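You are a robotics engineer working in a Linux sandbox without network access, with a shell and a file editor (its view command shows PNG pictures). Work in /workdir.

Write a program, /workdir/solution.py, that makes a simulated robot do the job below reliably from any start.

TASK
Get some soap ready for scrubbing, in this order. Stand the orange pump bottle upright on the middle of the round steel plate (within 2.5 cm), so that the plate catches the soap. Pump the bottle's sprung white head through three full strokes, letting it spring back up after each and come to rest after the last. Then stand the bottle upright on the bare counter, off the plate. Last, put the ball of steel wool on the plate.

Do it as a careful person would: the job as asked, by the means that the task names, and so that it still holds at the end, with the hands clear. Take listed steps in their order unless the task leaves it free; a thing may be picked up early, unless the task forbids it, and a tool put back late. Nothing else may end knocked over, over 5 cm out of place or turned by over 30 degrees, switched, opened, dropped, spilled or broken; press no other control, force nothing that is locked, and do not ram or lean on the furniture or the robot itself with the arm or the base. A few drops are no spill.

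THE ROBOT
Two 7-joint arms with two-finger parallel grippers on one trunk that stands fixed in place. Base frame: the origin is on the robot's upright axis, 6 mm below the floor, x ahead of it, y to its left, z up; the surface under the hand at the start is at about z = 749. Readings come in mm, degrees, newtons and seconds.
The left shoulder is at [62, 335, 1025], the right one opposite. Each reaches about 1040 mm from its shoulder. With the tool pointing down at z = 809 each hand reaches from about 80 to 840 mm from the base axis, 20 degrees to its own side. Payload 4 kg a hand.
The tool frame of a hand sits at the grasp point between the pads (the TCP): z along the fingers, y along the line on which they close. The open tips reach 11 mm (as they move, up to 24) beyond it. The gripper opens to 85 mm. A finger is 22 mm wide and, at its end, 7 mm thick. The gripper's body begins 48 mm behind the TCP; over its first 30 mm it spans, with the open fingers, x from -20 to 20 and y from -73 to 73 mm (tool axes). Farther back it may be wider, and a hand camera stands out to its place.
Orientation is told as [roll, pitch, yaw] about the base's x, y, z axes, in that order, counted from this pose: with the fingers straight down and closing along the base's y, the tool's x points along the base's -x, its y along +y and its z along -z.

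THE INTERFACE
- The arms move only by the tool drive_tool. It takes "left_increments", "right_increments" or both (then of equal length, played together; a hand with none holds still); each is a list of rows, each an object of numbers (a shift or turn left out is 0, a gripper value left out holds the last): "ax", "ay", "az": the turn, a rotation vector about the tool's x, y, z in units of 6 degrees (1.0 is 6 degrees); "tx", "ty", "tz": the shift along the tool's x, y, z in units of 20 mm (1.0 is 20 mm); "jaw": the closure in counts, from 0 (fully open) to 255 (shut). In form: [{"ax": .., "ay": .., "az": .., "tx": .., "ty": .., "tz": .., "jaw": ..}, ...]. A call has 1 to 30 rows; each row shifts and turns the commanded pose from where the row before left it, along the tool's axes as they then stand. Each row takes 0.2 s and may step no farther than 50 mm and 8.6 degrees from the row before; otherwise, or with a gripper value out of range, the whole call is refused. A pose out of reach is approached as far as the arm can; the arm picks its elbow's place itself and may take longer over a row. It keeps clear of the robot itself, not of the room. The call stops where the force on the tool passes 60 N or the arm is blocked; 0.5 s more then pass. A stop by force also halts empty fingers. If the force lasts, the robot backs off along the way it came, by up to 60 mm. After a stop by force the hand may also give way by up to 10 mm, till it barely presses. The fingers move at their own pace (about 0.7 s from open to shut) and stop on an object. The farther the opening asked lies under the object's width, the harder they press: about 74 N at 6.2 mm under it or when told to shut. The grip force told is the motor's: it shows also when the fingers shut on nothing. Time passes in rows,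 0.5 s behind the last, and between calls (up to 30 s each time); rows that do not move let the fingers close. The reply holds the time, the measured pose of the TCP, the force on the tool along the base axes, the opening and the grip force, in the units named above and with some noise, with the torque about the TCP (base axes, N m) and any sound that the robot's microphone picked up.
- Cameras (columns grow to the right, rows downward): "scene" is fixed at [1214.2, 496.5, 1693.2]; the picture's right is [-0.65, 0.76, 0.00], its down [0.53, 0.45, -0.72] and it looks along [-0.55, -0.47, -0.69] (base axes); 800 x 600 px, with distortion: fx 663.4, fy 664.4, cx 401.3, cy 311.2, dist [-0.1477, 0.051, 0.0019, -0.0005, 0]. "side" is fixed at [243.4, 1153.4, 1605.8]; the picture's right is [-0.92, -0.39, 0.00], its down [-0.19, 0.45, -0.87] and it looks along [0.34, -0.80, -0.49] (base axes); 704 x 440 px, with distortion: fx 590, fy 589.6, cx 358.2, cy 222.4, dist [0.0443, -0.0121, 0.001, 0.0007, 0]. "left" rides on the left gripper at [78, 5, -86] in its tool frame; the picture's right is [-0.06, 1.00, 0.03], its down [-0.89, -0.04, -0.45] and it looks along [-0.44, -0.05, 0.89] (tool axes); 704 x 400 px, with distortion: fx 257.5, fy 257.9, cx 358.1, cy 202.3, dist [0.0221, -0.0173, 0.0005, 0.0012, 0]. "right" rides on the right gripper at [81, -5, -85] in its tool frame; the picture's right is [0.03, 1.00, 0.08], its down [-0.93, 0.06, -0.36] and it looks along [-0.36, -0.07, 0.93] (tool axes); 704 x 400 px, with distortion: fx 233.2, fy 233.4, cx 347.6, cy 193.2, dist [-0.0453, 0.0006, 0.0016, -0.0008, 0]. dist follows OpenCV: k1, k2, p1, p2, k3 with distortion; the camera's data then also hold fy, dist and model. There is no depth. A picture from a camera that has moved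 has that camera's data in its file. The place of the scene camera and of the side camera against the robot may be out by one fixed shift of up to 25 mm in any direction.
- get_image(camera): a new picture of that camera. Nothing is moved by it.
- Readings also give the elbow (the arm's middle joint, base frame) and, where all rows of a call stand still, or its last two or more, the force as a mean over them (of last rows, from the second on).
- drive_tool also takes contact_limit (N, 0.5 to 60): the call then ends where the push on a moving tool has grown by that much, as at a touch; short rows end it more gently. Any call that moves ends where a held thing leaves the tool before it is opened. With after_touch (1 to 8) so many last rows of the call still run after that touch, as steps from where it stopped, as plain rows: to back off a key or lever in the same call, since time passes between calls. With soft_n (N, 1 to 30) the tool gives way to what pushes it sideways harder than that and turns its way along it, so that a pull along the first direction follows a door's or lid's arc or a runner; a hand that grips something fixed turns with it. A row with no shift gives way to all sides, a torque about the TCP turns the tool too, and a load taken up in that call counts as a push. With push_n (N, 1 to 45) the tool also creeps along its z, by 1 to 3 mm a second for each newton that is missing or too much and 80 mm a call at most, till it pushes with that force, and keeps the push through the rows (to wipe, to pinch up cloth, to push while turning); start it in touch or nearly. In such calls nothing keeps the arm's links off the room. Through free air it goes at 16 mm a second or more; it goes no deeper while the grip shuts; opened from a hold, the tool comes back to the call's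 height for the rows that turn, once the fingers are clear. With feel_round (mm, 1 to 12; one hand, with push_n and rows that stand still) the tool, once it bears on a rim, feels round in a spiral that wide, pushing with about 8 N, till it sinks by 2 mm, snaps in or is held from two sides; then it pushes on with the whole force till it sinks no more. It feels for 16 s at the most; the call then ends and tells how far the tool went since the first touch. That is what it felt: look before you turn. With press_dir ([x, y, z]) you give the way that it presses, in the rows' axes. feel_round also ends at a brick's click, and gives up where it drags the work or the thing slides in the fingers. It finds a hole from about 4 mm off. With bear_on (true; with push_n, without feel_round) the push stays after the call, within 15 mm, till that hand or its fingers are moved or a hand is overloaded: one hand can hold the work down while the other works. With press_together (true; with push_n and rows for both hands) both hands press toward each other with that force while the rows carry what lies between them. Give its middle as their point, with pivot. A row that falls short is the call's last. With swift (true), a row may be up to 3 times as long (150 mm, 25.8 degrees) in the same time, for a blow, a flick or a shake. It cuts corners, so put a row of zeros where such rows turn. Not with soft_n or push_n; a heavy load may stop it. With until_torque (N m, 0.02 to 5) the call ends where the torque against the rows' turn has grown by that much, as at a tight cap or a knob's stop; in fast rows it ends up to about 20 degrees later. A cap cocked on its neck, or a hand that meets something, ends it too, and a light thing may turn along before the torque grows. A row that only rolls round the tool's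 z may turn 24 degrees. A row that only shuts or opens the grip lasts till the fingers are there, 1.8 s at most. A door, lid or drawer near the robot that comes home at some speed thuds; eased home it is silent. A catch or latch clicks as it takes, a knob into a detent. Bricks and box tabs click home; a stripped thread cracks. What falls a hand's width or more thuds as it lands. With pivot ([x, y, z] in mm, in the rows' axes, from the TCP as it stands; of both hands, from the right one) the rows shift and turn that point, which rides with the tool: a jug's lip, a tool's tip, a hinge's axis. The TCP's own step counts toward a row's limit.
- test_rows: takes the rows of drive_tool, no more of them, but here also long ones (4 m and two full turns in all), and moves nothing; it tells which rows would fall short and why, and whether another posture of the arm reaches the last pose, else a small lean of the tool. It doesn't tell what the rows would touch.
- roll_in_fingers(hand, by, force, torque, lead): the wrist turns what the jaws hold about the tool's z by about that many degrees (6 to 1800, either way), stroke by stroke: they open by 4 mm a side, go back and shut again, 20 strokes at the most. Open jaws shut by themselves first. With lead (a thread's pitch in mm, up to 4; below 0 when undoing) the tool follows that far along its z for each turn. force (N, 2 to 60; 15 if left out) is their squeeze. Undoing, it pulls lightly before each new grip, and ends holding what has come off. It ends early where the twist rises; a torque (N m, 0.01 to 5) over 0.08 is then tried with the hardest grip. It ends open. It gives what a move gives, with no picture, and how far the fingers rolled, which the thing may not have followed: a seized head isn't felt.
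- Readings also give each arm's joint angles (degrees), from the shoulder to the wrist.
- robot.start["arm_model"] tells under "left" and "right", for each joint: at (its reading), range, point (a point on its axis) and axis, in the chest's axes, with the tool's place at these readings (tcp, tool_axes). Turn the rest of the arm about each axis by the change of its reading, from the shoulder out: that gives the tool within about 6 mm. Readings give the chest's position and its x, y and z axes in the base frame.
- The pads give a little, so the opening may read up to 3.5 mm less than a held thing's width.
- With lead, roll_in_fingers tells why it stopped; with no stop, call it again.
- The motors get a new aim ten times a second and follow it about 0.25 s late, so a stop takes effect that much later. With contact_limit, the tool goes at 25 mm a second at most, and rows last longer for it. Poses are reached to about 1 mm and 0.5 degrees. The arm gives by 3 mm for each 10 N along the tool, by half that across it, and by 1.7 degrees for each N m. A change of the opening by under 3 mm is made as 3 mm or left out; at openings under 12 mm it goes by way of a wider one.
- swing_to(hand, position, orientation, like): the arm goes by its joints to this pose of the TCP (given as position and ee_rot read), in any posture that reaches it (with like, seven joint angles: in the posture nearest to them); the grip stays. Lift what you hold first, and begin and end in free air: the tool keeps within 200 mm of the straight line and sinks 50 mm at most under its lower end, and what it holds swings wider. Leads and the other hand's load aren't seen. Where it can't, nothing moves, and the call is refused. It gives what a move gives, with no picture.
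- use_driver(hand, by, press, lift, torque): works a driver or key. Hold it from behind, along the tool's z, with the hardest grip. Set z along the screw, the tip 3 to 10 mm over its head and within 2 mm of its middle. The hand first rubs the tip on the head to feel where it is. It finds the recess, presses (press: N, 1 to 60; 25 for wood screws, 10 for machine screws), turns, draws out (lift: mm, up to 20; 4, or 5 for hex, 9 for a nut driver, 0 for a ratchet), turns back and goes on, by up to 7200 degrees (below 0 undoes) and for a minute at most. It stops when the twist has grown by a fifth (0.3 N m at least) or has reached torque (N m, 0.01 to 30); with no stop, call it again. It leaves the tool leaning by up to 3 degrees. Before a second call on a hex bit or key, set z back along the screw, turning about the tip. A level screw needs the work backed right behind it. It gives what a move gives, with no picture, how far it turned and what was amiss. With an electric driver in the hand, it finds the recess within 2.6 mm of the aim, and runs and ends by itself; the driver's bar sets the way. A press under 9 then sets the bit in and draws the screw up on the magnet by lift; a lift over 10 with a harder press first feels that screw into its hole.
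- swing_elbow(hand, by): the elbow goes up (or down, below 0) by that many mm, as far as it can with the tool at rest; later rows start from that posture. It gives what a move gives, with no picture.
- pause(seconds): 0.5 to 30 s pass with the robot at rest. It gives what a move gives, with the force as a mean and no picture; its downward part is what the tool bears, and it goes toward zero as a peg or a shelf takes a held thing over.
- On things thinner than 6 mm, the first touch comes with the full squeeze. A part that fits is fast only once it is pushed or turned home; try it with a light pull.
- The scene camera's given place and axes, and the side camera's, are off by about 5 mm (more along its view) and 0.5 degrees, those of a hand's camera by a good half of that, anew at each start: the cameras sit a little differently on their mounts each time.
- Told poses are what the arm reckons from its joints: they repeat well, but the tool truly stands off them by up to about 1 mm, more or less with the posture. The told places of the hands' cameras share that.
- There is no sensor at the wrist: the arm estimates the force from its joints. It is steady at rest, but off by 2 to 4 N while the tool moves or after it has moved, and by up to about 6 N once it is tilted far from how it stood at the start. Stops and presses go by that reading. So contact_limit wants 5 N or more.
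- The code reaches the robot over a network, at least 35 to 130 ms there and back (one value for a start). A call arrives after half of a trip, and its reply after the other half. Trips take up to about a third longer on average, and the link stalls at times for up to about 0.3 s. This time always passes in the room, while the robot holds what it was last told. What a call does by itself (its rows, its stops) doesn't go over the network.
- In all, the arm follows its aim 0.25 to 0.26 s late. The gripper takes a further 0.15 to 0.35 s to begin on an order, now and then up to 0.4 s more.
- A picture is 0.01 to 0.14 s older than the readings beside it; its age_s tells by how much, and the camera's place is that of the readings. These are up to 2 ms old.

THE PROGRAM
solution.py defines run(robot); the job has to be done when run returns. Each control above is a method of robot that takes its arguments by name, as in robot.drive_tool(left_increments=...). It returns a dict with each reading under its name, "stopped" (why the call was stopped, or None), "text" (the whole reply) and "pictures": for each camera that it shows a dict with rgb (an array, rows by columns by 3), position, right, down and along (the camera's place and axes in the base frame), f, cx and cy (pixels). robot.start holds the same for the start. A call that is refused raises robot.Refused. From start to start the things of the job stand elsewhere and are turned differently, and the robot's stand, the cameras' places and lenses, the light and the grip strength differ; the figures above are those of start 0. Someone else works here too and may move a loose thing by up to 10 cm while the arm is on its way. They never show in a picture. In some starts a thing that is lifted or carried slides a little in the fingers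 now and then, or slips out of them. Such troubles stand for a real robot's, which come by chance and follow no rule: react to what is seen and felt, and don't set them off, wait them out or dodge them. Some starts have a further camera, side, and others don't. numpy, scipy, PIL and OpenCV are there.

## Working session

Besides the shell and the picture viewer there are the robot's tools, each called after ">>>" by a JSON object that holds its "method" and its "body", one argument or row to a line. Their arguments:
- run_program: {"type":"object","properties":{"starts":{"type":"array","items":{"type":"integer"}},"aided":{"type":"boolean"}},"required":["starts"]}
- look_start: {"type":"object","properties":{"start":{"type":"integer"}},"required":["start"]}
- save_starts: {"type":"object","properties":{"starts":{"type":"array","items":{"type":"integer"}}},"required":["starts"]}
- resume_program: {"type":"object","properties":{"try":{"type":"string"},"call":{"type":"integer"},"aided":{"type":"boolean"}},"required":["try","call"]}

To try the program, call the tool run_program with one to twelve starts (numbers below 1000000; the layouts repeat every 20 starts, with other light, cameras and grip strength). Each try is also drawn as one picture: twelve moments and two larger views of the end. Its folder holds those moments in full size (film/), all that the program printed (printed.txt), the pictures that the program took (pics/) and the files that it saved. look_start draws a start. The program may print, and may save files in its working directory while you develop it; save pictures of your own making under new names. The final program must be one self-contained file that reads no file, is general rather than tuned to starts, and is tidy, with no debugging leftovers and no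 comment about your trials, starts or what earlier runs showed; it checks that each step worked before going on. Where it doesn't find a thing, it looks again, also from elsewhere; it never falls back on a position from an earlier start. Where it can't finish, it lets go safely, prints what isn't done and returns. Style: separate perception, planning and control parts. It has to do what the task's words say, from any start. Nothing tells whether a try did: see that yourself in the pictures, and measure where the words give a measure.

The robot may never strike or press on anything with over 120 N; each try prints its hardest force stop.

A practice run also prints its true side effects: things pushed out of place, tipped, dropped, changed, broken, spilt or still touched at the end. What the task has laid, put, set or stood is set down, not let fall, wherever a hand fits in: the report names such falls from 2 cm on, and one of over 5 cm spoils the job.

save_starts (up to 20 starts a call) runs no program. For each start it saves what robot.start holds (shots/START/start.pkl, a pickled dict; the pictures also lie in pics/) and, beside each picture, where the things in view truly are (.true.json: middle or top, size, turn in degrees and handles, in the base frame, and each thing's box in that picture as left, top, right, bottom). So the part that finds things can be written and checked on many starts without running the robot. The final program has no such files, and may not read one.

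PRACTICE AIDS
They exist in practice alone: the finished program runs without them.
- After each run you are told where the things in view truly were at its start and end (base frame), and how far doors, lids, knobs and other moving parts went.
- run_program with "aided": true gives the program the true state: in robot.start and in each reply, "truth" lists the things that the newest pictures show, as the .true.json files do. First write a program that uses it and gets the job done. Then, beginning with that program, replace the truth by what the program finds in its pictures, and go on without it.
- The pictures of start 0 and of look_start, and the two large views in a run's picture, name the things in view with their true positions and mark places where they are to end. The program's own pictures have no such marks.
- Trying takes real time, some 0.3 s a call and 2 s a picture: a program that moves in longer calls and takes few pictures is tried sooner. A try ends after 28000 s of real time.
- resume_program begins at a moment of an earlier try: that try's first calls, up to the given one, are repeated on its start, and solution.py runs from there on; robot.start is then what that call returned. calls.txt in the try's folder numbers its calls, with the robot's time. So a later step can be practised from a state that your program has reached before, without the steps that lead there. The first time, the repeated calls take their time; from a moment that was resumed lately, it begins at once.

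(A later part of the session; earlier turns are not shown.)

```bash
cd /workdir && ls && wc -l src/* && cat src/0_head.py src/1_view.py
```

```text
base_exp.py
build.sh
cartons.pkl
data.py
geo.py
hook_tip.py
kin.py
m0.png
m1.png
m2.png
m3.png
mont.py
pics
rep.py
runs
seq.py
shots
show.py
sol.py
solution.py
src
src_old1
src_old2
start0
summ.py
t_all.py
t_b.py
t_bottle.py
t_c.py
t_cnt.py
t_f.py
t_h.py
t_k.py
t_lab.py
t_ly.py
t_near.py
t_plan.py
t_prof.py
t_s.py
t_tmp.py
t_w.py
t_x.py
  325 src/0_head.py
  149 src/1_view.py
  138 src/2_bottle.py
  264 src/3_things.py
   90 src/5_arm.py
  277 src/6_plan.py
   71 src/7_link.py
  274 src/8_job.py
   65 src/debug.py
 1653 total
"""Pump soap onto a steel plate, put the bottle aside and lay the steel wool on the plate.

Perception turns pictures into a Scene, planning turns a Scene into collision-free arm motions,
and control carries them out and checks each step. Lengths are in mm, in the base frame.
The shapes below are nominal: each is multiplied by a scale that is measured in the pictures.
"""
import itertools
from contextlib import suppress
from dataclasses import dataclass, replace
from functools import cached_property

import cv2
import numpy as np
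from scipy import ndimage
from scipy.optimize import minimize
from scipy.sparse.csgraph import dijkstra
from scipy.spatial.transform import Rotation

HANDS = ("left", "right")
AHEAD, ACROSS, UP = np.eye(3)
TOOL_DOWN = np.diag([-1.0, 1.0, -1.0])
OPEN = 85.0

BOTTLE_HEIGHTS = (0.0, 5.0, 87.0, 109.0, 120.0)
BOTTLE_RADII = (29.0, 31.7, 31.7, 13.5, 13.5)
LABEL_HEIGHTS = (17.0, 70.0)
HEAD_BACK, HEAD_FRONT, HEAD_WIDTH = -9.5, 50.5, 20.5
HEAD_BOTTOM, HEAD_TOP, STROKE = 144.0, 154.0, 15.0
PLATE_RADIUS, PLATE_RIM, PLATE_FLOOR = 83.0, 14.3, 4.0
WOOL_RADIUS, WOOL_HEIGHT = 33.5, 32.0
CARTON_SIZE = (175.0, 90.0, 220.0)
COUNTER_SIZE = (1030.0, 431.0)
CLUTTER_HEIGHT, UNSEEN_HEIGHT = 48.0, 280.0

STROKES, ATTEMPTS = 3, 5
STANDOFF, CARRY_HEIGHT, WOOL_SQUEEZE = 95.0, 40.0, 0.68
PRESS_STANDOFF, PRESS_GAP, PRESS_STEP, PRESS_LAG = 65.0, 12.0, 2.5, 36.0
TOUCH_FORCE, GUARD_FORCE, PRELOAD_FORCE, PRESS_FORCE = 6.0, 10.0, 20.0, 45.0


class Failure(Exception):
    """A step could not be done."""


def unit(vector):
    return vector / np.linalg.norm(vector, axis=-1, keepdims=True)


def turn(axis, degrees):
    return Rotation.from_rotvec(np.multiply.outer(np.radians(degrees), axis)).as_matrix()


def bearing(vector):
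    return np.degrees(np.arctan2(vector[1], vector[0]))


def apart(a, b):
    """Distance between two places as seen from above."""
    return np.linalg.norm(np.asarray(a)[..., :2] - np.asarray(b)[..., :2], axis=-1)


def tip_reach(width):
    """How far the finger tips stand beyond the TCP at an opening."""
    return np.sqrt(57.0 ** 2 - (width / 2 - 5.5) ** 2) - 33.0


def from_segment(points, start, end):
    """Distance of points from a line segment as seen from above."""
    along = (end - start) * (1, 1, 0)
    share = np.clip((points - start) @ along / (along @ along + 1e-9), 0, 1)
    return apart(points, start + share[..., None] * along)


def circle(radius, count):
    angles = np.linspace(0, 2 * np.pi, count, endpoint=False)
    return radius * np.c_[np.cos(angles), np.sin(angles), np.zeros(count)]


def plane_grid(middle, half_x, half_y, cell, yaw=0.0):
    """A level grid of points round a middle; columns run along the yaw's direction."""
    x, y = np.meshgrid(*(cell * np.arange(-(half // cell), half // cell + 1) for half in (half_x, half_y)))
    return middle + np.stack([x, y, np.zeros_like(x)], axis=-1) @ turn(UP, yaw).T


def outside(*excess):
    """Signed distance from a convex shape, given how far points lie beyond each pair of its faces."""
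    excess = np.stack(np.broadcast_arrays(*excess))
    return np.linalg.norm(np.maximum(excess, 0), axis=0) + np.minimum(excess.max(axis=0), 0)


def box_corners(low, high):
    return np.array(list(itertools.product(*zip(low, high))))


def box_distance(points, low, high):
    return outside(*np.moveaxis(np.maximum(np.asarray(low) - points, points - np.asarray(high)), -1, 0))


# ---------------------------------------------------------------------------------------------
# The things
# ---------------------------------------------------------------------------------------------

BOTTLE_RINGS = np.array([circle(radius, 24) + UP * height for height, radius in zip(BOTTLE_HEIGHTS, BOTTLE_RADII)])
LABEL_STRIPS = np.array([[circle(max(BOTTLE_RADII), 18)[side] + UP * height for side in (strip, strip + 1)
                          for height in LABEL_HEIGHTS] for strip in range(-3, 3)])
HEAD_BOX = (HEAD_BACK, -HEAD_WIDTH / 2, HEAD_BOTTOM), (HEAD_FRONT, HEAD_WIDTH / 2, HEAD_TOP)


@dataclass
class Bottle:
    """The pump bottle. Its own axes run toward the nozzle, across it and from the foot to the head."""
    foot: np.ndarray
    axes: np.ndarray
    scale: float
    girth: float

    @property
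    def radius(self):
        return max(BOTTLE_RADII) * self.girth

    @property
    def upright(self):
        return self.axes[2, 2] > np.cos(np.radians(7))

    @property
    def fallen(self):
        return self.axes[2, 2] < np.cos(np.radians(45))

    @property
    def yaw(self):
        """Where the nozzle of a standing bottle points, or the head of a fallen one."""
        return bearing(self.axes[:, 2 if self.fallen else 0])

    def moved(self, foot, change):
        return replace(self, foot=foot, axes=change @ self.axes)

    def swung(self, pivot, twist, shift):
        """The bottle turned about a pivot by a rotation vector in degrees, and shifted."""
        change = Rotation.from_rotvec(twist, degrees=True).as_matrix()
        return self.moved(pivot + shift + change @ (self.foot - pivot), change)

    def righting(self):
        """The rotation vector that stands it up."""
        return Rotation.align_vectors([UP], [self.axes[:, 2]])[0].as_rotvec()

    def point(self, local):
        return self.foot + self.scale * np.asarray(local, float) @ self.axes.T

    def solids(self, eye):
        """Convex pieces from back to front, each with the number of its colour: body, head or label."""
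        stretch = np.array([self.girth, self.girth, self.scale])
        rings, seen_from = self.point(BOTTLE_RINGS * stretch / self.scale), (eye - self.foot) @ self.axes / stretch
        facing = LABEL_STRIPS.mean(axis=1)[:, :2] @ seen_from[:2] > max(BOTTLE_RADII) ** 2
        body = [(0, np.vstack(rings[:-1])), (0, np.vstack(rings[-2:]))]
        body += [(2, strip) for strip in self.point(LABEL_STRIPS[facing] * stretch / self.scale)]
        head = [(1, self.point(box_corners(*HEAD_BOX)))]
        return body + head if seen_from[2] > BOTTLE_HEIGHTS[-1] else head + body

    def extremes(self):
        rim = circle(self.radius / self.scale, 8)
        return self.point(np.r_[rim, rim + UP * BOTTLE_HEIGHTS[2], [(HEAD_FRONT, 0, HEAD_TOP)]])

    def distance(self, points):
        local = (points - self.foot) @ self.axes / self.scale
        height = local[..., 2]
        radius = self.girth / self.scale * np.interp(height, BOTTLE_HEIGHTS, BOTTLE_RADII)
        body = outside(apart(local, (0, 0)) - radius, np.maximum(-height, height - BOTTLE_HEIGHTS[-1]))
        return self.scale * np.minimum(body, box_distance(local, *HEAD_BOX))


@dataclass
class Disc:
    """A round thing that lies flat. Its profile lists shares of its height and of its radius there."""
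    foot: np.ndarray
    radius: float
    height: float
    yaw, profile = 0.0, ()

    def moved(self, foot, _):
        return replace(self, foot=foot)

    def righting(self):
        return np.zeros(3)

    def solids(self, _):
        return [(0, np.vstack([self.foot + circle(out * self.radius, 16) + up * self.height * UP for up, out in self.profile]))]

    def extremes(self):
        return self.foot + circle(self.radius, 8)

    def distance(self, points):
        height = points[..., 2] - self.foot[2]
        return outside(apart(points, self.foot) - self.radius, np.maximum(-height, height - self.height))


class Wool(Disc):
    profile = ((0, 0.6), (0.2, 0.9), (0.5, 1), (0.8, 0.9), (1, 0.6))


class Plate(Disc):
    profile = ((0, 0.8), (1, 1))

    def distance(self, points):
        hollow = np.minimum(0.8 * self.radius - apart(points, self.foot), points[..., 2] - self.foot[2] - PLATE_FLOOR)
        return np.maximum(super().distance(points), hollow)


@dataclass
class Carton:
    foot: np.ndarray
    yaw: float
    size: np.ndarray

    def solids(self, _):
        return [(0, self.foot + box_corners((-0.5, -0.5, 0), (0.5, 0.5, 1)) * self.size @ turn(UP, self.yaw).T)]

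    def distance(self, points):
        local = (points - self.foot) @ turn(UP, self.yaw)
        return box_distance(local, self.size * (-0.5, -0.5, 0), self.size * (0.5, 0.5, 1))


@dataclass
class Counter:
    """The counter top. Its own x runs to the right along the wall and its own y toward the wall."""
    middle: np.ndarray
    yaw: float
    length: float
    depth: float

    def to_local(self, points):
        return (points - self.middle) @ turn(UP, self.yaw)

    def to_base(self, local):
        return self.middle + np.asarray(local, float) @ turn(UP, self.yaw).T

    def grid(self, cell, margin=0):
        return plane_grid(self.middle, self.length / 2 + margin, self.depth / 2 + margin, cell, self.yaw)

    def inset(self, points):
        """How far points lie inside the counter's outline."""
        local = np.abs(self.to_local(points))
        return np.minimum(self.length / 2 - local[..., 0], self.depth / 2 - local[..., 1])

    def distance(self, points):
        return outside(-self.inset(points), points[..., 2] - self.middle[2])

    def room_distance(self, points):
        """Distance from the wall and its sockets, and from the unsurveyed room beside the counter."""
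        x, y, z = np.moveaxis(self.to_local(points), -1, 0)
        wall = self.depth / 2 - y
        sockets = outside(wall - 35, 0.28 * self.length - x, z - 0.5 * self.depth)
        beyond_right = outside(0.53 * self.length - x, 0.14 * (0.6 * self.length - x) - y)
        before_left = outside(x + 0.22 * self.length, y + 0.68 * self.depth)
        return np.min([wall, sockets, beyond_right, before_left, x + self.length / 2], axis=0)


@dataclass
class Clutter:
    """Whatever else lies on the counter, as a map of the distance from it."""
    counter: Counter
    cell: float
    gaps: np.ndarray

    def gap(self, points):
        x, y, _ = np.moveaxis(np.rint(self.counter.to_local(points) / self.cell).astype(int), -1, 0)
        rows, columns = self.gaps.shape
        return self.gaps[np.clip(y + rows // 2, 0, rows - 1), np.clip(x + columns // 2, 0, columns - 1)]

    def distance(self, points):
        return outside(self.gap(points), points[..., 2] - self.counter.middle[2] - CLUTTER_HEIGHT)


@dataclass
class Scene:
    counter: Counter
    bottle: Bottle
    plate: Disc = None
    wool: Disc = None
    carton: Carton = None
    clutter: Clutter = None

    def distance(self, points, without=()):
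        """Distance from all that is known, but for the things named."""
        things = [thing for name, thing in vars(self).items() if thing is not None and name not in without]
        distances = [thing.distance(points) for thing in things] + [self.counter.room_distance(points)]
        if self.clutter is None:
            distances.append(self.counter.distance(points - UP * UNSEEN_HEIGHT))
        return np.min(distances, axis=0)

    def lift(self, height):
        """Correct the height of the counter and of all that is on it."""
        self.counter.middle = self.counter.middle + height * UP
        for thing in filter(None, (self.bottle, self.plate, self.wool, self.carton)):
            thing.foot = thing.foot + height * UP

    def on_plate(self, place):
        return self.plate is not None and apart(place, self.plate.foot) < self.plate.radius

    def resting(self, place):
        """Where a thing's foot comes to rest at a place: on the plate's floor or on the counter."""
        return np.r_[place[:2], self.counter.middle[2] + PLATE_FLOOR * self.on_plate(place)]

    def bottle_centred(self):
        return self.bottle.upright and apart(self.bottle.foot, self.plate.foot) < 16

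    def bottle_aside(self):
        foot = self.bottle.foot
        room = min(self.distance(foot + 5 * UP, ("bottle", "counter")), self.counter.inset(foot))
        return self.bottle.upright and room > self.bottle.radius

    def wool_on_plate(self):
        return apart(self.wool.foot, self.plate.foot) < 0.9 * self.plate.radius - self.wool.radius


def displacement(before, after):
    """How far a thing has moved, a turn counting by the way that it makes 20 mm from its axis."""
    return max(apart(before.foot, after.foot), 40 * abs(np.sin(np.radians(after.yaw - before.yaw) / 2)))


def carried(thing, position, rotation, new_position, new_rotation):
    """A held thing after the tool has gone from one pose to another."""
    change = new_rotation @ rotation.T
    return thing.moved(new_position + change @ (thing.foot - position), change)


# ---------------------------------------------------------------------------------------------
# Perception
# ---------------------------------------------------------------------------------------------

def tool_pose(readings, hand):
    angles = Rotation.from_euler("xyz", readings[hand + "_ee_rot"], degrees=True)
    return np.array(readings[hand + "_position"], float), angles.as_matrix() @ TOOL_DOWN


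class View:
    """A picture with its camera's geometry and a mask of what its own fingers leave visible."""

    def __init__(self, camera, picture, readings):
        self.on_hand = camera in HANDS
        self.rgb = np.asarray(picture["rgb"], np.uint8)
        self.origin = np.array(picture["position"], float)
        self.axes = Rotation.from_matrix([picture["right"], picture["down"], picture["along"]]).as_matrix()
        self.focal = np.array([picture["f"], picture.get("fy", picture["f"])], float)
        self.centre = np.array([picture["cx"], picture["cy"]], float)
        self.distortion = np.array(picture.get("dist", [0] * 5), float)
        self.visible = np.ones(self.rgb.shape[:2], np.uint8)
        if self.on_hand:
            self._mask_fingers(*tool_pose(readings, camera), readings[camera + "_width"])

    def _mask_fingers(self, position, rotation, width):
        tip, gap = tip_reach(width), width / 2
        parts = ((11, ((gap, tip), (gap + 8, tip), (gap, tip - 45), (gap + 10, tip - 45))),
                 (19, ((gap, tip - 42), (gap + 28, tip - 40), (75, -66), (3, -66))),
                 (22, ((0, -48), (30, -48), (0, -66), (40, -66))))
        for (half, outline), side in itertools.product(parts, (-1, 1)):
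            corners = np.array([(x, side * y, z) for y, z in outline for x in (-half, half)])
            pixels = self.project(position + corners @ rotation.T).astype(np.int32)
            cv2.fillConvexPoly(self.visible, cv2.convexHull(pixels), 0)
        self.visible = cv2.erode(self.visible, round_kernel(11)) | (self.orange > 0.8)

    def project(self, points):
        local = (points - self.origin) @ self.axes.T
        flat = np.clip(local[..., :2] / np.maximum(local[..., 2:], 1e-3), -5, 5)
        x, y = flat[..., 0], flat[..., 1]
        k1, k2, p1, p2, k3 = self.distortion
        r2 = np.minimum(x * x + y * y, 1.3 * np.sum((self.centre / self.focal) ** 2))
        radial = 1 + r2 * (k1 + r2 * (k2 + r2 * k3))
        bent = np.stack([x * radial + 2 * p1 * x * y + p2 * (r2 + 2 * x * x),
                         y * radial + 2 * p2 * x * y + p1 * (r2 + 2 * y * y)], axis=-1)
        return bent * self.focal + self.centre

    def rays(self, pixels):
        bent = (np.reshape(pixels, (-1, 1, 2)) - self.centre) / self.focal
        flat = cv2.undistortPointsIter(bent, np.eye(3), self.distortion, None, None, (3, 40, 1e-7))[:, 0]
        return unit(np.c_[flat, np.ones(len(flat))] @ self.axes)

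    def sample(self, image, points):
        """The values of an image of this view at a two-dimensional array of points."""
        pixels = self.project(points).astype(np.float32)
        return cv2.remap(image.astype(np.float32), pixels[..., 0], pixels[..., 1], cv2.INTER_LINEAR)

    def sees(self, points):
        return self.sample(self.visible, points) > 0.99

    def free_of(self, things):
        """A mask of the pixels that none of some things covers."""
        mask = np.ones_like(self.visible)
        for _, points in itertools.chain(*(thing.solids(self.origin) for thing in things if thing)):
            cv2.fillConvexPoly(mask, cv2.convexHull(self.project(points).astype(np.int32)), 0)
        return cv2.erode(mask, round_kernel(4))

    @cached_property
    def orange(self):
        """How orange each pixel is, from 0 to 1; glare makes orange paler and yellower."""
        hue, saturation, value = cv2.split(cv2.cvtColor(blur(self.rgb, 0.7) / 255, cv2.COLOR_RGB2HSV))
        glare = ramp(value, 0.82, 0.97)
        off_hue = np.abs((hue - 11 - 4 * glare + 180) % 360 - 180) - 5 * glare
        return ramp(off_hue, 23, 15) * ramp(saturation + 0.09 * glare, 0.21, 0.39) * ramp(value, 0.1, 0.2)


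class Window:
    """A square piece of a view round a place, in which the outlines of solids are scored."""

    def __init__(self, view, middle, half, cell, evidence):
        along = unit(middle - view.origin)
        right = unit(np.cross(view.axes[1], along))
        self.origin, self.axes = view.origin, np.array([right, np.cross(along, right), along])
        self.zoom, self.centre = np.linalg.norm(middle - view.origin) / cell, int(half // cell)
        grid = middle + plane_grid(0, half, half, cell) @ self.axes
        self.visible = view.sees(grid).astype(np.float32)
        self.gains = [gain * self.visible for gain in evidence(view, grid)]
        self.weight = cell ** 2 * (1.0 if view.on_hand else 0.2)

    def masks(self, thing):
        canvas = np.zeros(self.visible.shape, np.uint8)
        for colour, points in thing.solids(self.origin):
            local = (points - self.origin) @ self.axes.T
            pixels = local[:, :2] / np.maximum(local[:, 2:], 10) * self.zoom + self.centre
            cv2.fillConvexPoly(canvas, cv2.convexHull((16 * pixels).astype(np.int32)), colour + 1, shift=4)
        return [canvas == colour + 1 for colour in range(len(self.gains))]


def score(windows, thing):
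    return sum(window.weight * float(gain[mask].sum())
               for window in windows for gain, mask in zip(window.gains, window.masks(thing)))


def agreement(windows, thing):
    """The mean gain over what is visible of a thing's first colour."""
    masks = [(window, window.masks(thing)[0]) for window in windows]
    return (sum(window.weight * window.gains[0][mask].sum() for window, mask in masks)
            / (sum(window.weight * window.visible[mask].sum() for window, mask in masks) + 100))


def climb(merit, steps):
    """The nearby changes, of about the sizes given, that make a merit largest."""
    steps = np.array(steps, float)
    options = {"initial_simplex": np.vstack([np.zeros(len(steps)), np.eye(len(steps))]), "xatol": 0.03, "fatol": np.inf}
    return steps * minimize(lambda change: -merit(change * steps), 0 * steps, method="Nelder-Mead", options=options).x


def ramp(value, none, full):
    return np.clip((value - none) / (full - none), 0, 1)


def round_kernel(radius):
    return cv2.getStructuringElement(cv2.MORPH_ELLIPSE, (2 * int(radius) + 1,) * 2)


def blur(image, sigma):
    return cv2.GaussianBlur(image.astype(np.float32), (0, 0), sigma)


def cell_size(grid):
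    return np.linalg.norm(grid[0, 1] - grid[0, 0])


def patch_middles(mask, count):
    """The middles of the largest connected patches of a mask."""
    closed = cv2.morphologyEx(mask.astype(np.uint8), cv2.MORPH_CLOSE, round_kernel(4))
    _, _, stats, middles = cv2.connectedComponentsWithStats(closed)
    areas = stats[1:, cv2.CC_STAT_AREA]
    return [middles[1 + index] for index in np.argsort(-areas)[:count] if areas[index] > 50]


def peaks(values, grid, count, spacing):
    """The places of the highest values, no two of them close together, each with its value."""
    values, grid, found = np.array(values, float).ravel(), grid.reshape(-1, 3), []
    while len(found) < count and np.isfinite(values.max()):
        found.append((grid[np.argmax(values)], values.max()))
        values[apart(grid, found[-1][0]) < spacing] = -np.inf
    return found
```

```bash
cd /workdir && cat src/2_bottle.py
```

```text
def bottle_evidence(view, grid):
    """The gains for showing the body, the head and the label at each point."""
    orange, pale = view.sample(view.orange, grid), view.sample(view.rgb.min(axis=2), grid)
    pale /= np.percentile(pale, 99.5) + 1
    return [2 * orange - 1, 1.6 * ramp(pale, 0.62, 0.85) * (1 - orange) - 0.8, 0.6 * ramp(pale, 0.4, 0.7) - 0.7 * orange - 0.3]


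def bottle_windows(views, bottle, cell=1.0):
    return [Window(view, bottle.point((0, 0, 85)), 125 * bottle.scale, cell, bottle_evidence) for view in views]


def best_yaw(windows, bottle, trust):
    """The bottle with its nozzle turned to where it fits best; each degree of turning costs some trust."""
    turned = {angle: bottle.moved(bottle.foot, turn(UP, angle)) for angle in range(-180, 180, 15)}
    return turned[max(turned, key=lambda angle: score(windows, turned[angle]) - trust * min(abs(angle), 60))]


def size_bottle(views, guess):
    """Fit an upright bottle's place, height and size to several views."""
    def changed(by):
        return Bottle(guess.foot + by[:3] - 80 * by[3] * UP, turn(UP, guess.yaw + by[5]), guess.scale + by[3], guess.girth + by[4])

    def merit(bottle):
        return score(windows, bottle) - 1e5 * (bottle.girth - bottle.scale) ** 2

    for step in (10, 4, 2):
        windows = bottle_windows(views, guess)
        guess = best_yaw(windows, guess, 1)
        guess = changed(climb(lambda by: merit(changed(by)), step * np.array([1, 1, 1, 0.01, 0.01, 1.5])))
    return guess


def prominence(views, bottle):
    """How much more orange the bottle's place is than its surroundings."""
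    windows = bottle_windows(views, bottle, 3.0)
    bottle = best_yaw(windows, bottle, 0)
    return agreement(windows, bottle) - agreement(windows, replace(bottle, girth=2.5 * bottle.girth))


def find_bottle(views, lowest, highest):
    """Find an upright bottle of unknown size, its foot between two heights, where orange patches agree."""
    sights = [(view.origin, view.rays(middle)[0]) for view in views for middle in patch_middles(view.orange > 0.8, 4)]
    feet = []
    for (first, ray_a), (second, ray_b) in itertools.combinations(sights, 2):
        depths = np.linalg.lstsq(np.c_[ray_a, -ray_b], second - first, rcond=None)[0]
        a, b = first + depths[0] * ray_a, second + depths[1] * ray_b
        foot = (a + b) / 2 - 58 * UP
        meet = np.linalg.norm(first - second) > 80 and depths.min() > 80 and np.linalg.norm(a - b) < 60
        if meet and lowest < foot[2] < highest and foot[0] > 0 and all(np.linalg.norm(foot - old) > 15 for old in feet):
            feet.append(foot)
    guesses = [Bottle(foot, np.eye(3), 1.05, 1.05) for foot in feet]
    for guess in sorted(guesses, key=lambda guess: -prominence(views, guess))[:3]:
        bottle = size_bottle(views, guess)
        witnesses = sum(agreement([window], bottle) > 0.3 for window in bottle_windows(views, bottle))
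        if witnesses > 1 and 0.75 < bottle.scale < 1.35 and abs(bottle.girth - bottle.scale) < 0.2:
            return bottle
    return None


def orange_places(views, scene, grid, height):
    """The places on a grid over which the views show most orange at a height."""
    spread = 0.6 * scene.bottle.radius / cell_size(grid)
    return [place for place, _ in peaks(blur(sum(view.sample(view.orange, grid + height * UP) for view in views), spread),
                                        grid, 2, 45)]


def slide_bottle(views, scene, guess):
    """Slide and turn the bottle over what it rests on till it fits the views."""
    def changed(by):
        foot = guess.foot + (*by[:2], 0)
        return guess.moved(scene.resting(foot) if guess.upright else foot, turn(UP, by[2]))

    if guess.upright:
        guess = replace(guess, axes=turn(UP, guess.yaw))
    windows = bottle_windows(views, guess)
    for step in (8, 3):
        guess = best_yaw(windows, guess, 10)
        guess = changed(climb(lambda by: score(windows, changed(by)) - 5 * abs(by[2]), (step, step, 1.5 * step)))
    return guess


def tilt_bottle(views, scene, guess):
    """Fit the bottle in any attitude, with its lowest point about on the counter."""
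    def changed(by):
        return guess.swung(guess.point((0, 0, 70)), by[3:], by[:3])

    def merit(bottle):
        return score(windows, bottle) - 4 * (bottle.extremes()[:, 2].min() - scene.counter.middle[2] - 2) ** 2

    windows = bottle_windows(views, guess, 1.5)
    for step in (9, 4):
        guess = changed(climb(lambda by: merit(changed(by)), [step] * 6))
    return guess


def stand_bottle(views, scene, place):
    """Fit the bottle standing at a place; it counts as leaning only where that fits clearly better."""
    upright = slide_bottle(views, scene, replace(scene.bottle, foot=scene.resting(place), axes=np.eye(3)))
    tilted, windows = tilt_bottle(views, scene, upright), bottle_windows(views, upright)
    return upright if tilted.upright or score(windows, tilted) < 1.1 * score(windows, upright) else tilted


def lay_bottle(views, scene, place):
    """Fit the bottle lying at a place, trying all headings and all sides that it may lie on."""
    bottle, middle = scene.bottle, place + scene.bottle.radius * UP
    attitudes = [turn(UP, heading) @ turn(ACROSS, 90) @ turn(UP, roll)
                 for heading in range(0, 360, 20) for roll in range(0, 360, 30)]
    windows = [Window(view, middle, 150 * bottle.scale, 2.0, bottle_evidence) for view in views]
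    for _ in range(2):
        guesses = [replace(bottle, foot=middle - 55 * bottle.scale * axes[:, 2], axes=axes) for axes in attitudes]
        bottle = tilt_bottle(views, scene, max(guesses, key=lambda guess: score(windows, guess)))
        middle = bottle.point((0, 0, 55))
    return bottle


def best_bottle(views, fits):
    """The best of some fits, if the views show mostly orange where its body is."""
    bottle = max(fits, key=lambda fit: score(bottle_windows(views, fit), fit))
    DEBUG["bottle"] = agreement(bottle_windows(views, bottle), bottle)
    return bottle if agreement(bottle_windows(views, bottle), bottle) > 0 else None


def find_known_bottle(views, grid, scene):
    """Find the bottle, whose size is known, standing or lying anywhere on a grid."""
    standing = [stand_bottle(views, scene, place) for place in orange_places(views, scene, grid, 60 * scene.bottle.scale)]
    lying = [lay_bottle(views, scene, place) for place in orange_places(views, scene, grid, scene.bottle.radius)]
    return best_bottle(views, standing + [fit for fit in lying if abs(fit.axes[2, 2]) < 0.7])


def find_held_bottle(view, bottle, position, rotation):
    """The bottle as it hangs in the fingers of a tool, where it may have slid and swung."""
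    def changed(by):
        return bottle.swung(position, by[3] * rotation[:, 1], by[:3])

    windows = bottle_windows([view], bottle)
    return changed(climb(lambda by: score(windows, changed(by)) - by ** 2 @ (2, 2, 2, SW), (4, 4, -6, 8)))
```

```bash
cd /workdir && cat src/3_things.py
```

```text
def log_colour(view, points, sigma=1.0):
    return np.log(blur(view.sample(view.rgb, points), sigma) + 12)


def tone(logs):
    """Brightness and two colour contrasts; in logarithms, a colour cast only shifts them."""
    return logs @ np.array([[1 / 3, 1, -0.5], [1 / 3, 0, 1], [1 / 3, -1, -0.5]], np.float32)


def seen_well(view, points, border):
    return cv2.erode(view.sees(points).astype(np.uint8), round_kernel(border)).astype(np.float32)


def counter_edges(views, grid):
    """Per view, the slopes of the colour along the grid's columns and rows, and where they are valid."""
    for view in views:
        along_y, along_x = np.gradient(tone(log_colour(view, grid)) * (1, 2.5, 2.5), axis=(0, 1))
        yield along_x, along_y, seen_well(view, grid, 4) * (1.0 if view.on_hand else 0.5)


def room_direction(views, bottle):
    """The direction, up to right angles, that most level edges in the room share."""
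    votes = np.zeros(180)
    for along_x, along_y, weight in counter_edges(views, plane_grid(bottle.foot, 900, 900, 5)):
        tensor = np.sum((along_x + 1j * along_y) ** 2, axis=-1)
        tensor = blur(tensor.real, 2.5) + 1j * blur(tensor.imag, 2.5)
        strength = np.tanh(np.abs(tensor) / 0.004) * cv2.erode(weight, round_kernel(5))
        votes += np.histogram(np.degrees(np.angle(tensor)) / 2 % 90, 180, (0, 90), weights=strength)[0]
    return np.argmax(ndimage.gaussian_filter1d(votes, 2, mode="wrap")) / 2 + 0.25


def likeness(views, grid, place):
    """How much each point looks like the usual ground round a place, from 0 to 1."""
    alike, total = np.zeros(grid.shape[:2]), 0.5
    for view in views:
        tones, seen = tone(log_colour(view, grid)), view.sees(grid)
        around = seen & (apart(grid, place) < 130)
        if around.sum() > 300:
            unlike = (tones - np.median(tones[around], axis=0)) / (0.5, 0.1, 0.06)
            alike, total = alike + seen * np.exp(-np.sum(unlike ** 2, axis=-1)), total + seen
    return alike / total


def find_counter(views, bottle):
    """The rectangle of edges round the bottle on which the views agree at the height of its foot."""
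    cell = 5
    half_x, half_y = (int(size * bottle.scale / 2 / cell) for size in COUNTER_SIZE)
    best, best_fit = None, 0.0
    for yaw in room_direction(views, bottle) - np.array([90, 180]):
        grid = plane_grid(bottle.foot, 2 * half_x * cell + 150, 2 * half_y * cell + 150, cell, yaw)
        ends, sides, total = 0, 0, 0.5
        for along_x, along_y, weight in counter_edges(views, grid):
            across = np.linalg.norm(cv2.blur(along_x, (1, 11)), axis=-1)
            lengthwise = np.linalg.norm(cv2.blur(along_y, (11, 1)), axis=-1)
            ends = ends + weight * np.tanh(np.maximum(across - 2 * lengthwise, 0) / 0.1)
            sides = sides + weight * np.tanh(np.maximum(lengthwise - 2 * across, 0) / 0.1)
            total = total + weight
        ends, sides = cv2.blur(ends / total, (1, 2 * half_y)), cv2.blur(sides / total, (2 * half_x, 1))
        near_ends, near_sides = cv2.dilate(ends, np.ones((1, 11))), cv2.dilate(sides, np.ones((5, 1)))
        fit = sum(np.roll(near_ends, side * half_x, 1) + 2 * np.roll(near_sides, side * half_y, 0) for side in (-1, 1))
        fit += 2 * np.roll(cv2.blur(likeness(views, grid, bottle.foot), (21, 2 * half_y)), 12 - half_x, 1)
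        fit = blur(fit - 4 * cv2.blur(sides, (1, 2 * half_y - 10)), 2)
        local = (grid - bottle.foot) @ turn(UP, yaw) / cell
        under_bottle = (np.abs(local[..., 0]) < half_x) & (np.abs(local[..., 1]) < half_y)
        fit *= under_bottle & (grid @ turn(UP, yaw)[:, 1] > half_y * cell + 120)
        row, column = np.unravel_index(np.argmax(fit), fit.shape)
        if fit[row, column] > best_fit:
            left, right = (peak_near(ends[row], column + side * half_x, 9) for side in (-1, 1))
            front, back = (peak_near(sides[:, column], row + side * half_y, 7) for side in (-1, 1))
            middle = (grid[front, left] + grid[back, right]) / 2
            best, best_fit = Counter(middle, yaw, (right - left) * cell, (back - front) * cell), fit[row, column]
    return best


def peak_near(profile, index, spread):
    return np.argmax((profile + 0.03) * np.exp(-0.5 * ((np.arange(len(profile)) - index) / spread) ** 2))


def ring(inner, outer, cell):
    """Weights that average over a ring, and the outward direction at each of them as a complex number."""
    steps = cell * np.arange(-int(outer / cell) - 1, int(outer / cell) + 2)
    offset = steps + 1j * steps[:, None]
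    weights = np.clip(np.minimum(np.abs(offset) - inner, outer - np.abs(offset)) / cell + 0.5, 0, 1)
    return weights / weights.sum(), np.exp(1j * np.angle(offset))


def correlate(image, kernel):
    """The sum of products with a kernel round each point; complex numbers multiply as plane vectors."""
    if np.iscomplexobj(kernel):
        return correlate(image.real, kernel.real) + correlate(image.imag, kernel.imag)
    return cv2.filter2D(image.astype(np.float32), -1, kernel.astype(np.float32), borderType=cv2.BORDER_CONSTANT)


def unhidden(view, grid, things):
    """One where a view shows a grid's points with none of some things in the way, else zero."""
    return seen_well(view, grid, 3) * view.sample(view.free_of(things), grid)


def likeliest(evidence, grid, old):
    """The place on a grid with enough evidence for a thing, or None. In doubt, it lies where it was."""
    (place, best), (_, second) = peaks(evidence + (0.12 * (apart(grid, old.foot) < 15) if old else 0), grid, 2, 60)
    DEBUG["last"] = best, second
    return place if best > 0.28 else None


def rim_evidence(views, grid, radii, hiding):
    """For each radius and centre, the share of that circle along which an edge runs, best if brighter inside."""
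    cell, signed, unsigned, total = cell_size(grid), 0, 0, 0
    for view in views:
        along_y, along_x = np.gradient(log_colour(view, grid, 0.8).max(axis=-1))
        slope, weight = (along_x + 1j * along_y) / cell, unhidden(view, grid, hiding)
        strength, direction = weight * np.tanh(np.abs(slope) / 0.04), np.exp(1j * np.angle(slope))
        signed, unsigned, total = signed + strength * direction, unsigned + strength * direction ** 2, total + weight
    evidence = []
    for radius in radii:
        weights, outward = ring(radius - 3, radius + 3, cell)
        match = 2 * correlate(signed, -weights * outward) + correlate(unsigned, weights * outward ** 2)
        evidence.append(match / 3 / (correlate(total, weights) + 0.3))
    return np.array(evidence)


def find_plate(views, grid, scene):
    """The bright circle of the plate's size."""
    old, scale = scene.plate, scene.bottle.scale
    radii = [old.radius] if old else PLATE_RADIUS * scale * np.arange(0.98, 1.08, 0.015)
    evidence = rim_evidence(views, grid + UP * PLATE_RIM * scale, radii, (scene.bottle, scene.wool, scene.carton))
    foot = likeliest(evidence.max(axis=0) * (scene.counter.inset(grid) > 20), grid, old)
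    DEBUG["plate"] = DEBUG["last"]
    return None if foot is None else Plate(foot, radii[np.argmax(evidence.max(axis=(1, 2)))], PLATE_RIM * scale)


def glitter(view, grid):
    """How much each point shows a fine, colourless pattern, from 0 to 1."""
    block = max(5, int(7 * view.focal[0] / np.linalg.norm(grid.mean(axis=(0, 1)) - view.origin))) | 1
    bright = np.log(blur(view.rgb.mean(axis=2), 0.7) + 20)
    fine = view.sample(np.sqrt(np.maximum(cv2.cornerMinEigenVal(bright - blur(bright, 2.5), block), 0)), grid) + 1e-5
    colour, seen = tone(log_colour(view, grid, 2.0))[..., 1:], view.sees(grid)
    if seen.sum() < 500:
        return np.zeros_like(fine)
    tint = np.linalg.norm(colour - np.median(colour[seen], axis=0), axis=-1)
    return ramp(np.log(fine / np.percentile(fine[seen], 40)), 0.6, 1.4) * ramp(tint, 0.42, 0.27)


def wool_evidence(view, grid):
    return [glitter(view, grid) - 0.6]


def find_wool(views, grid, scene):
    """The round patch of glitter that lies on the counter or on the plate."""
    def moved(by):
        return Wool(scene.resting(foot[:2] + by), radius, height)

    cell, radius, height = cell_size(grid), WOOL_RADIUS * scene.bottle.scale, WOOL_HEIGHT * scene.bottle.scale
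    level, tall = grid + UP * 0.55 * height, (scene.bottle, scene.carton)
    weights = [unhidden(view, level, tall) for view in views]
    sparkle, total = sum(weight * glitter(view, level) for weight, view in zip(weights, views)), sum(weights)
    inner, outer = ring(0.3 * radius, radius, cell)[0], ring(radius + 4, radius + 20, cell)[0]
    evidence = (correlate(sparkle, inner) / (correlate(total, inner) + 0.3)
                - correlate(sparkle, outer) / (correlate(total, outer) + 0.01))
    free = np.all([scene.counter.inset(grid) > 10] + [thing.distance(level) > radius / 2 for thing in tall if thing], axis=0)
    foot = likeliest(blur(evidence, 2) * free, grid, scene.wool)
    DEBUG["wool"] = DEBUG["last"]
    if foot is None:
        return None
    windows = [Window(view, foot + UP * height / 2, 3.5 * radius, 1.0, wool_evidence) for view in views]
    return moved(climb(lambda by: score(windows, replace(moved(by), radius=radius + 3)) - 0.2 * by @ by, (6, 6)))


def deep_blue(view, counter):
    """How much bluer than the counter each pixel is, from 0 to 1."""
    blueness = np.log(blur(view.rgb, 0.7) + 12) @ np.float32([-0.5, -0.5, 1])
    grid = counter.grid(10)
    usual = view.sample(blueness, grid)[view.sees(grid)]
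    return ramp(blueness - np.median(np.r_[usual, 0]), 0.27, 0.42) * view.visible


def find_carton(views, counter, scale):
    """The tall blue carton: the smallest upright box that holds the blue of all views, with a margin."""
    def changed(by):
        return Carton(guess.foot + (*by[:2], 0), guess.yaw + by[2], guess.size + by[3:])

    def merit(carton):
        return score(windows, carton) - 30 * np.sum((carton.size - size)[:2] ** 2)

    size, grid = np.array(CARTON_SIZE) * (scale, scale, 1), counter.grid(10)
    blue = {view: deep_blue(view, counter) for view in views}
    columns = sum(view.sample(blue[view], grid + UP * height) for view in views for height in (30, 80, 130, 180))
    foot = peaks(blur(columns, 4), grid, 1, 1)[0][0]
    windows = [Window(view, foot + UP * 120, 280, 3.0, lambda view, points: [view.sample(blue[view], points) - 0.03])
               for view in views]
    fits = []
    for yaw in range(0, 180, 45):
        guess = Carton(foot, yaw, size)
        for step in (20, 8):
            guess = changed(climb(lambda by: merit(changed(by)), step * np.array([1, 1, 1, 0.2, 0.2, 1])))
        fits.append(guess)
    carton = max(fits, key=merit)
    return replace(carton, size=carton.size + (6, 6, 25)) if agreement(windows, carton) > 0.05 else None


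def oddness(view, grid, usable):
    """How far each point looks unlike plain counter, by its colour and by sharp edges, from 0 to 1."""
    picture = cv2.medianBlur(view.sample(view.rgb, grid).astype(np.uint8), 3)
    tones = tone(np.log(blur(picture, 0.7) + 12))
    tint = np.linalg.norm(blur(tones[..., 1:], 1) - np.median(tones[usable], axis=0)[1:], axis=-1)
    slope = np.hypot(*np.gradient(tones[..., 0]))
    edges = cv2.morphologyEx(ramp(slope / np.median(slope[usable]), 3, 5).astype(np.float32), cv2.MORPH_CLOSE, round_kernel(3))
    return np.maximum(ramp(tint, 0.1, 0.2), edges)


def map_clutter(views, scene):
    """Map all that is neither bare counter nor a known thing; what no view shows counts as clutter too."""
    cell = 3.0
    grid = scene.counter.grid(cell)
    known = [thing for thing in (scene.bottle, scene.plate, scene.wool, scene.carton) if thing is not None]
    open_ground = np.all([scene.counter.inset(grid) > 20] + [thing.distance(grid + UP) > 18 for thing in known], axis=0)
    odd, total = np.full((2, *grid.shape[:2]), 0.1)
    for view in views:
        weight = unhidden(view, grid, known) * open_ground
        if np.count_nonzero(weight) > 2000:
            odd, total = odd + weight * oddness(view, grid, weight > 0), total + weight
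    clutter = (blur(odd / total * open_ground, 3) > 0.35) & open_ground
    clutter = ndimage.binary_fill_holes(cv2.morphologyEx(clutter.astype(np.uint8), cv2.MORPH_CLOSE, round_kernel(6)))
    return Clutter(scene.counter, cell, cell * cv2.distanceTransform((~(clutter & open_ground)).astype(np.uint8), cv2.DIST_L2, 5))


def first_sight(views, lowest, highest):
    bottle = find_bottle(views, lowest, highest)
    counter = bottle and find_counter(views, bottle)
    return counter and Scene(counter, bottle)


def survey_scene(views, guess):
    """All things on the counter. The hands' cameras, whose places are known best, measure the small ones."""
    near = [view for view in views if view.on_hand]
    bottle = size_bottle(near, guess.bottle)
    scene = Scene(find_counter(views, bottle) or guess.counter, bottle)
    grid = scene.counter.grid(2, margin=60)
    scene.carton = find_carton(views, scene.counter, bottle.scale)
    scene.plate = find_plate(near, grid, scene)
    scene.wool = find_wool(near, grid, scene)
    if scene.plate and scene.wool:
        scene.clutter = map_clutter(near, scene)
    return scene


def find_again(views, scene, name):
    """Find a known thing anywhere on the counter, or return None."""
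    finders = {"bottle": find_known_bottle, "plate": find_plate, "wool": find_wool}
    return finders[name](views, scene.counter.grid(2, margin=60), scene)


def track(view, scene, name):
    """Find a known thing near its last place in a single view, or return None."""
    thing = getattr(scene, name)
    if name == "bottle":
        return best_bottle([view], [slide_bottle([view], scene, thing)])
    grid = plane_grid(np.r_[thing.foot[:2], scene.counter.middle[2]], 130 + thing.radius, 130 + thing.radius, 1.6)
    return (find_plate if name == "plate" else find_wool)([view], grid, scene)


DEBUG = {}
```

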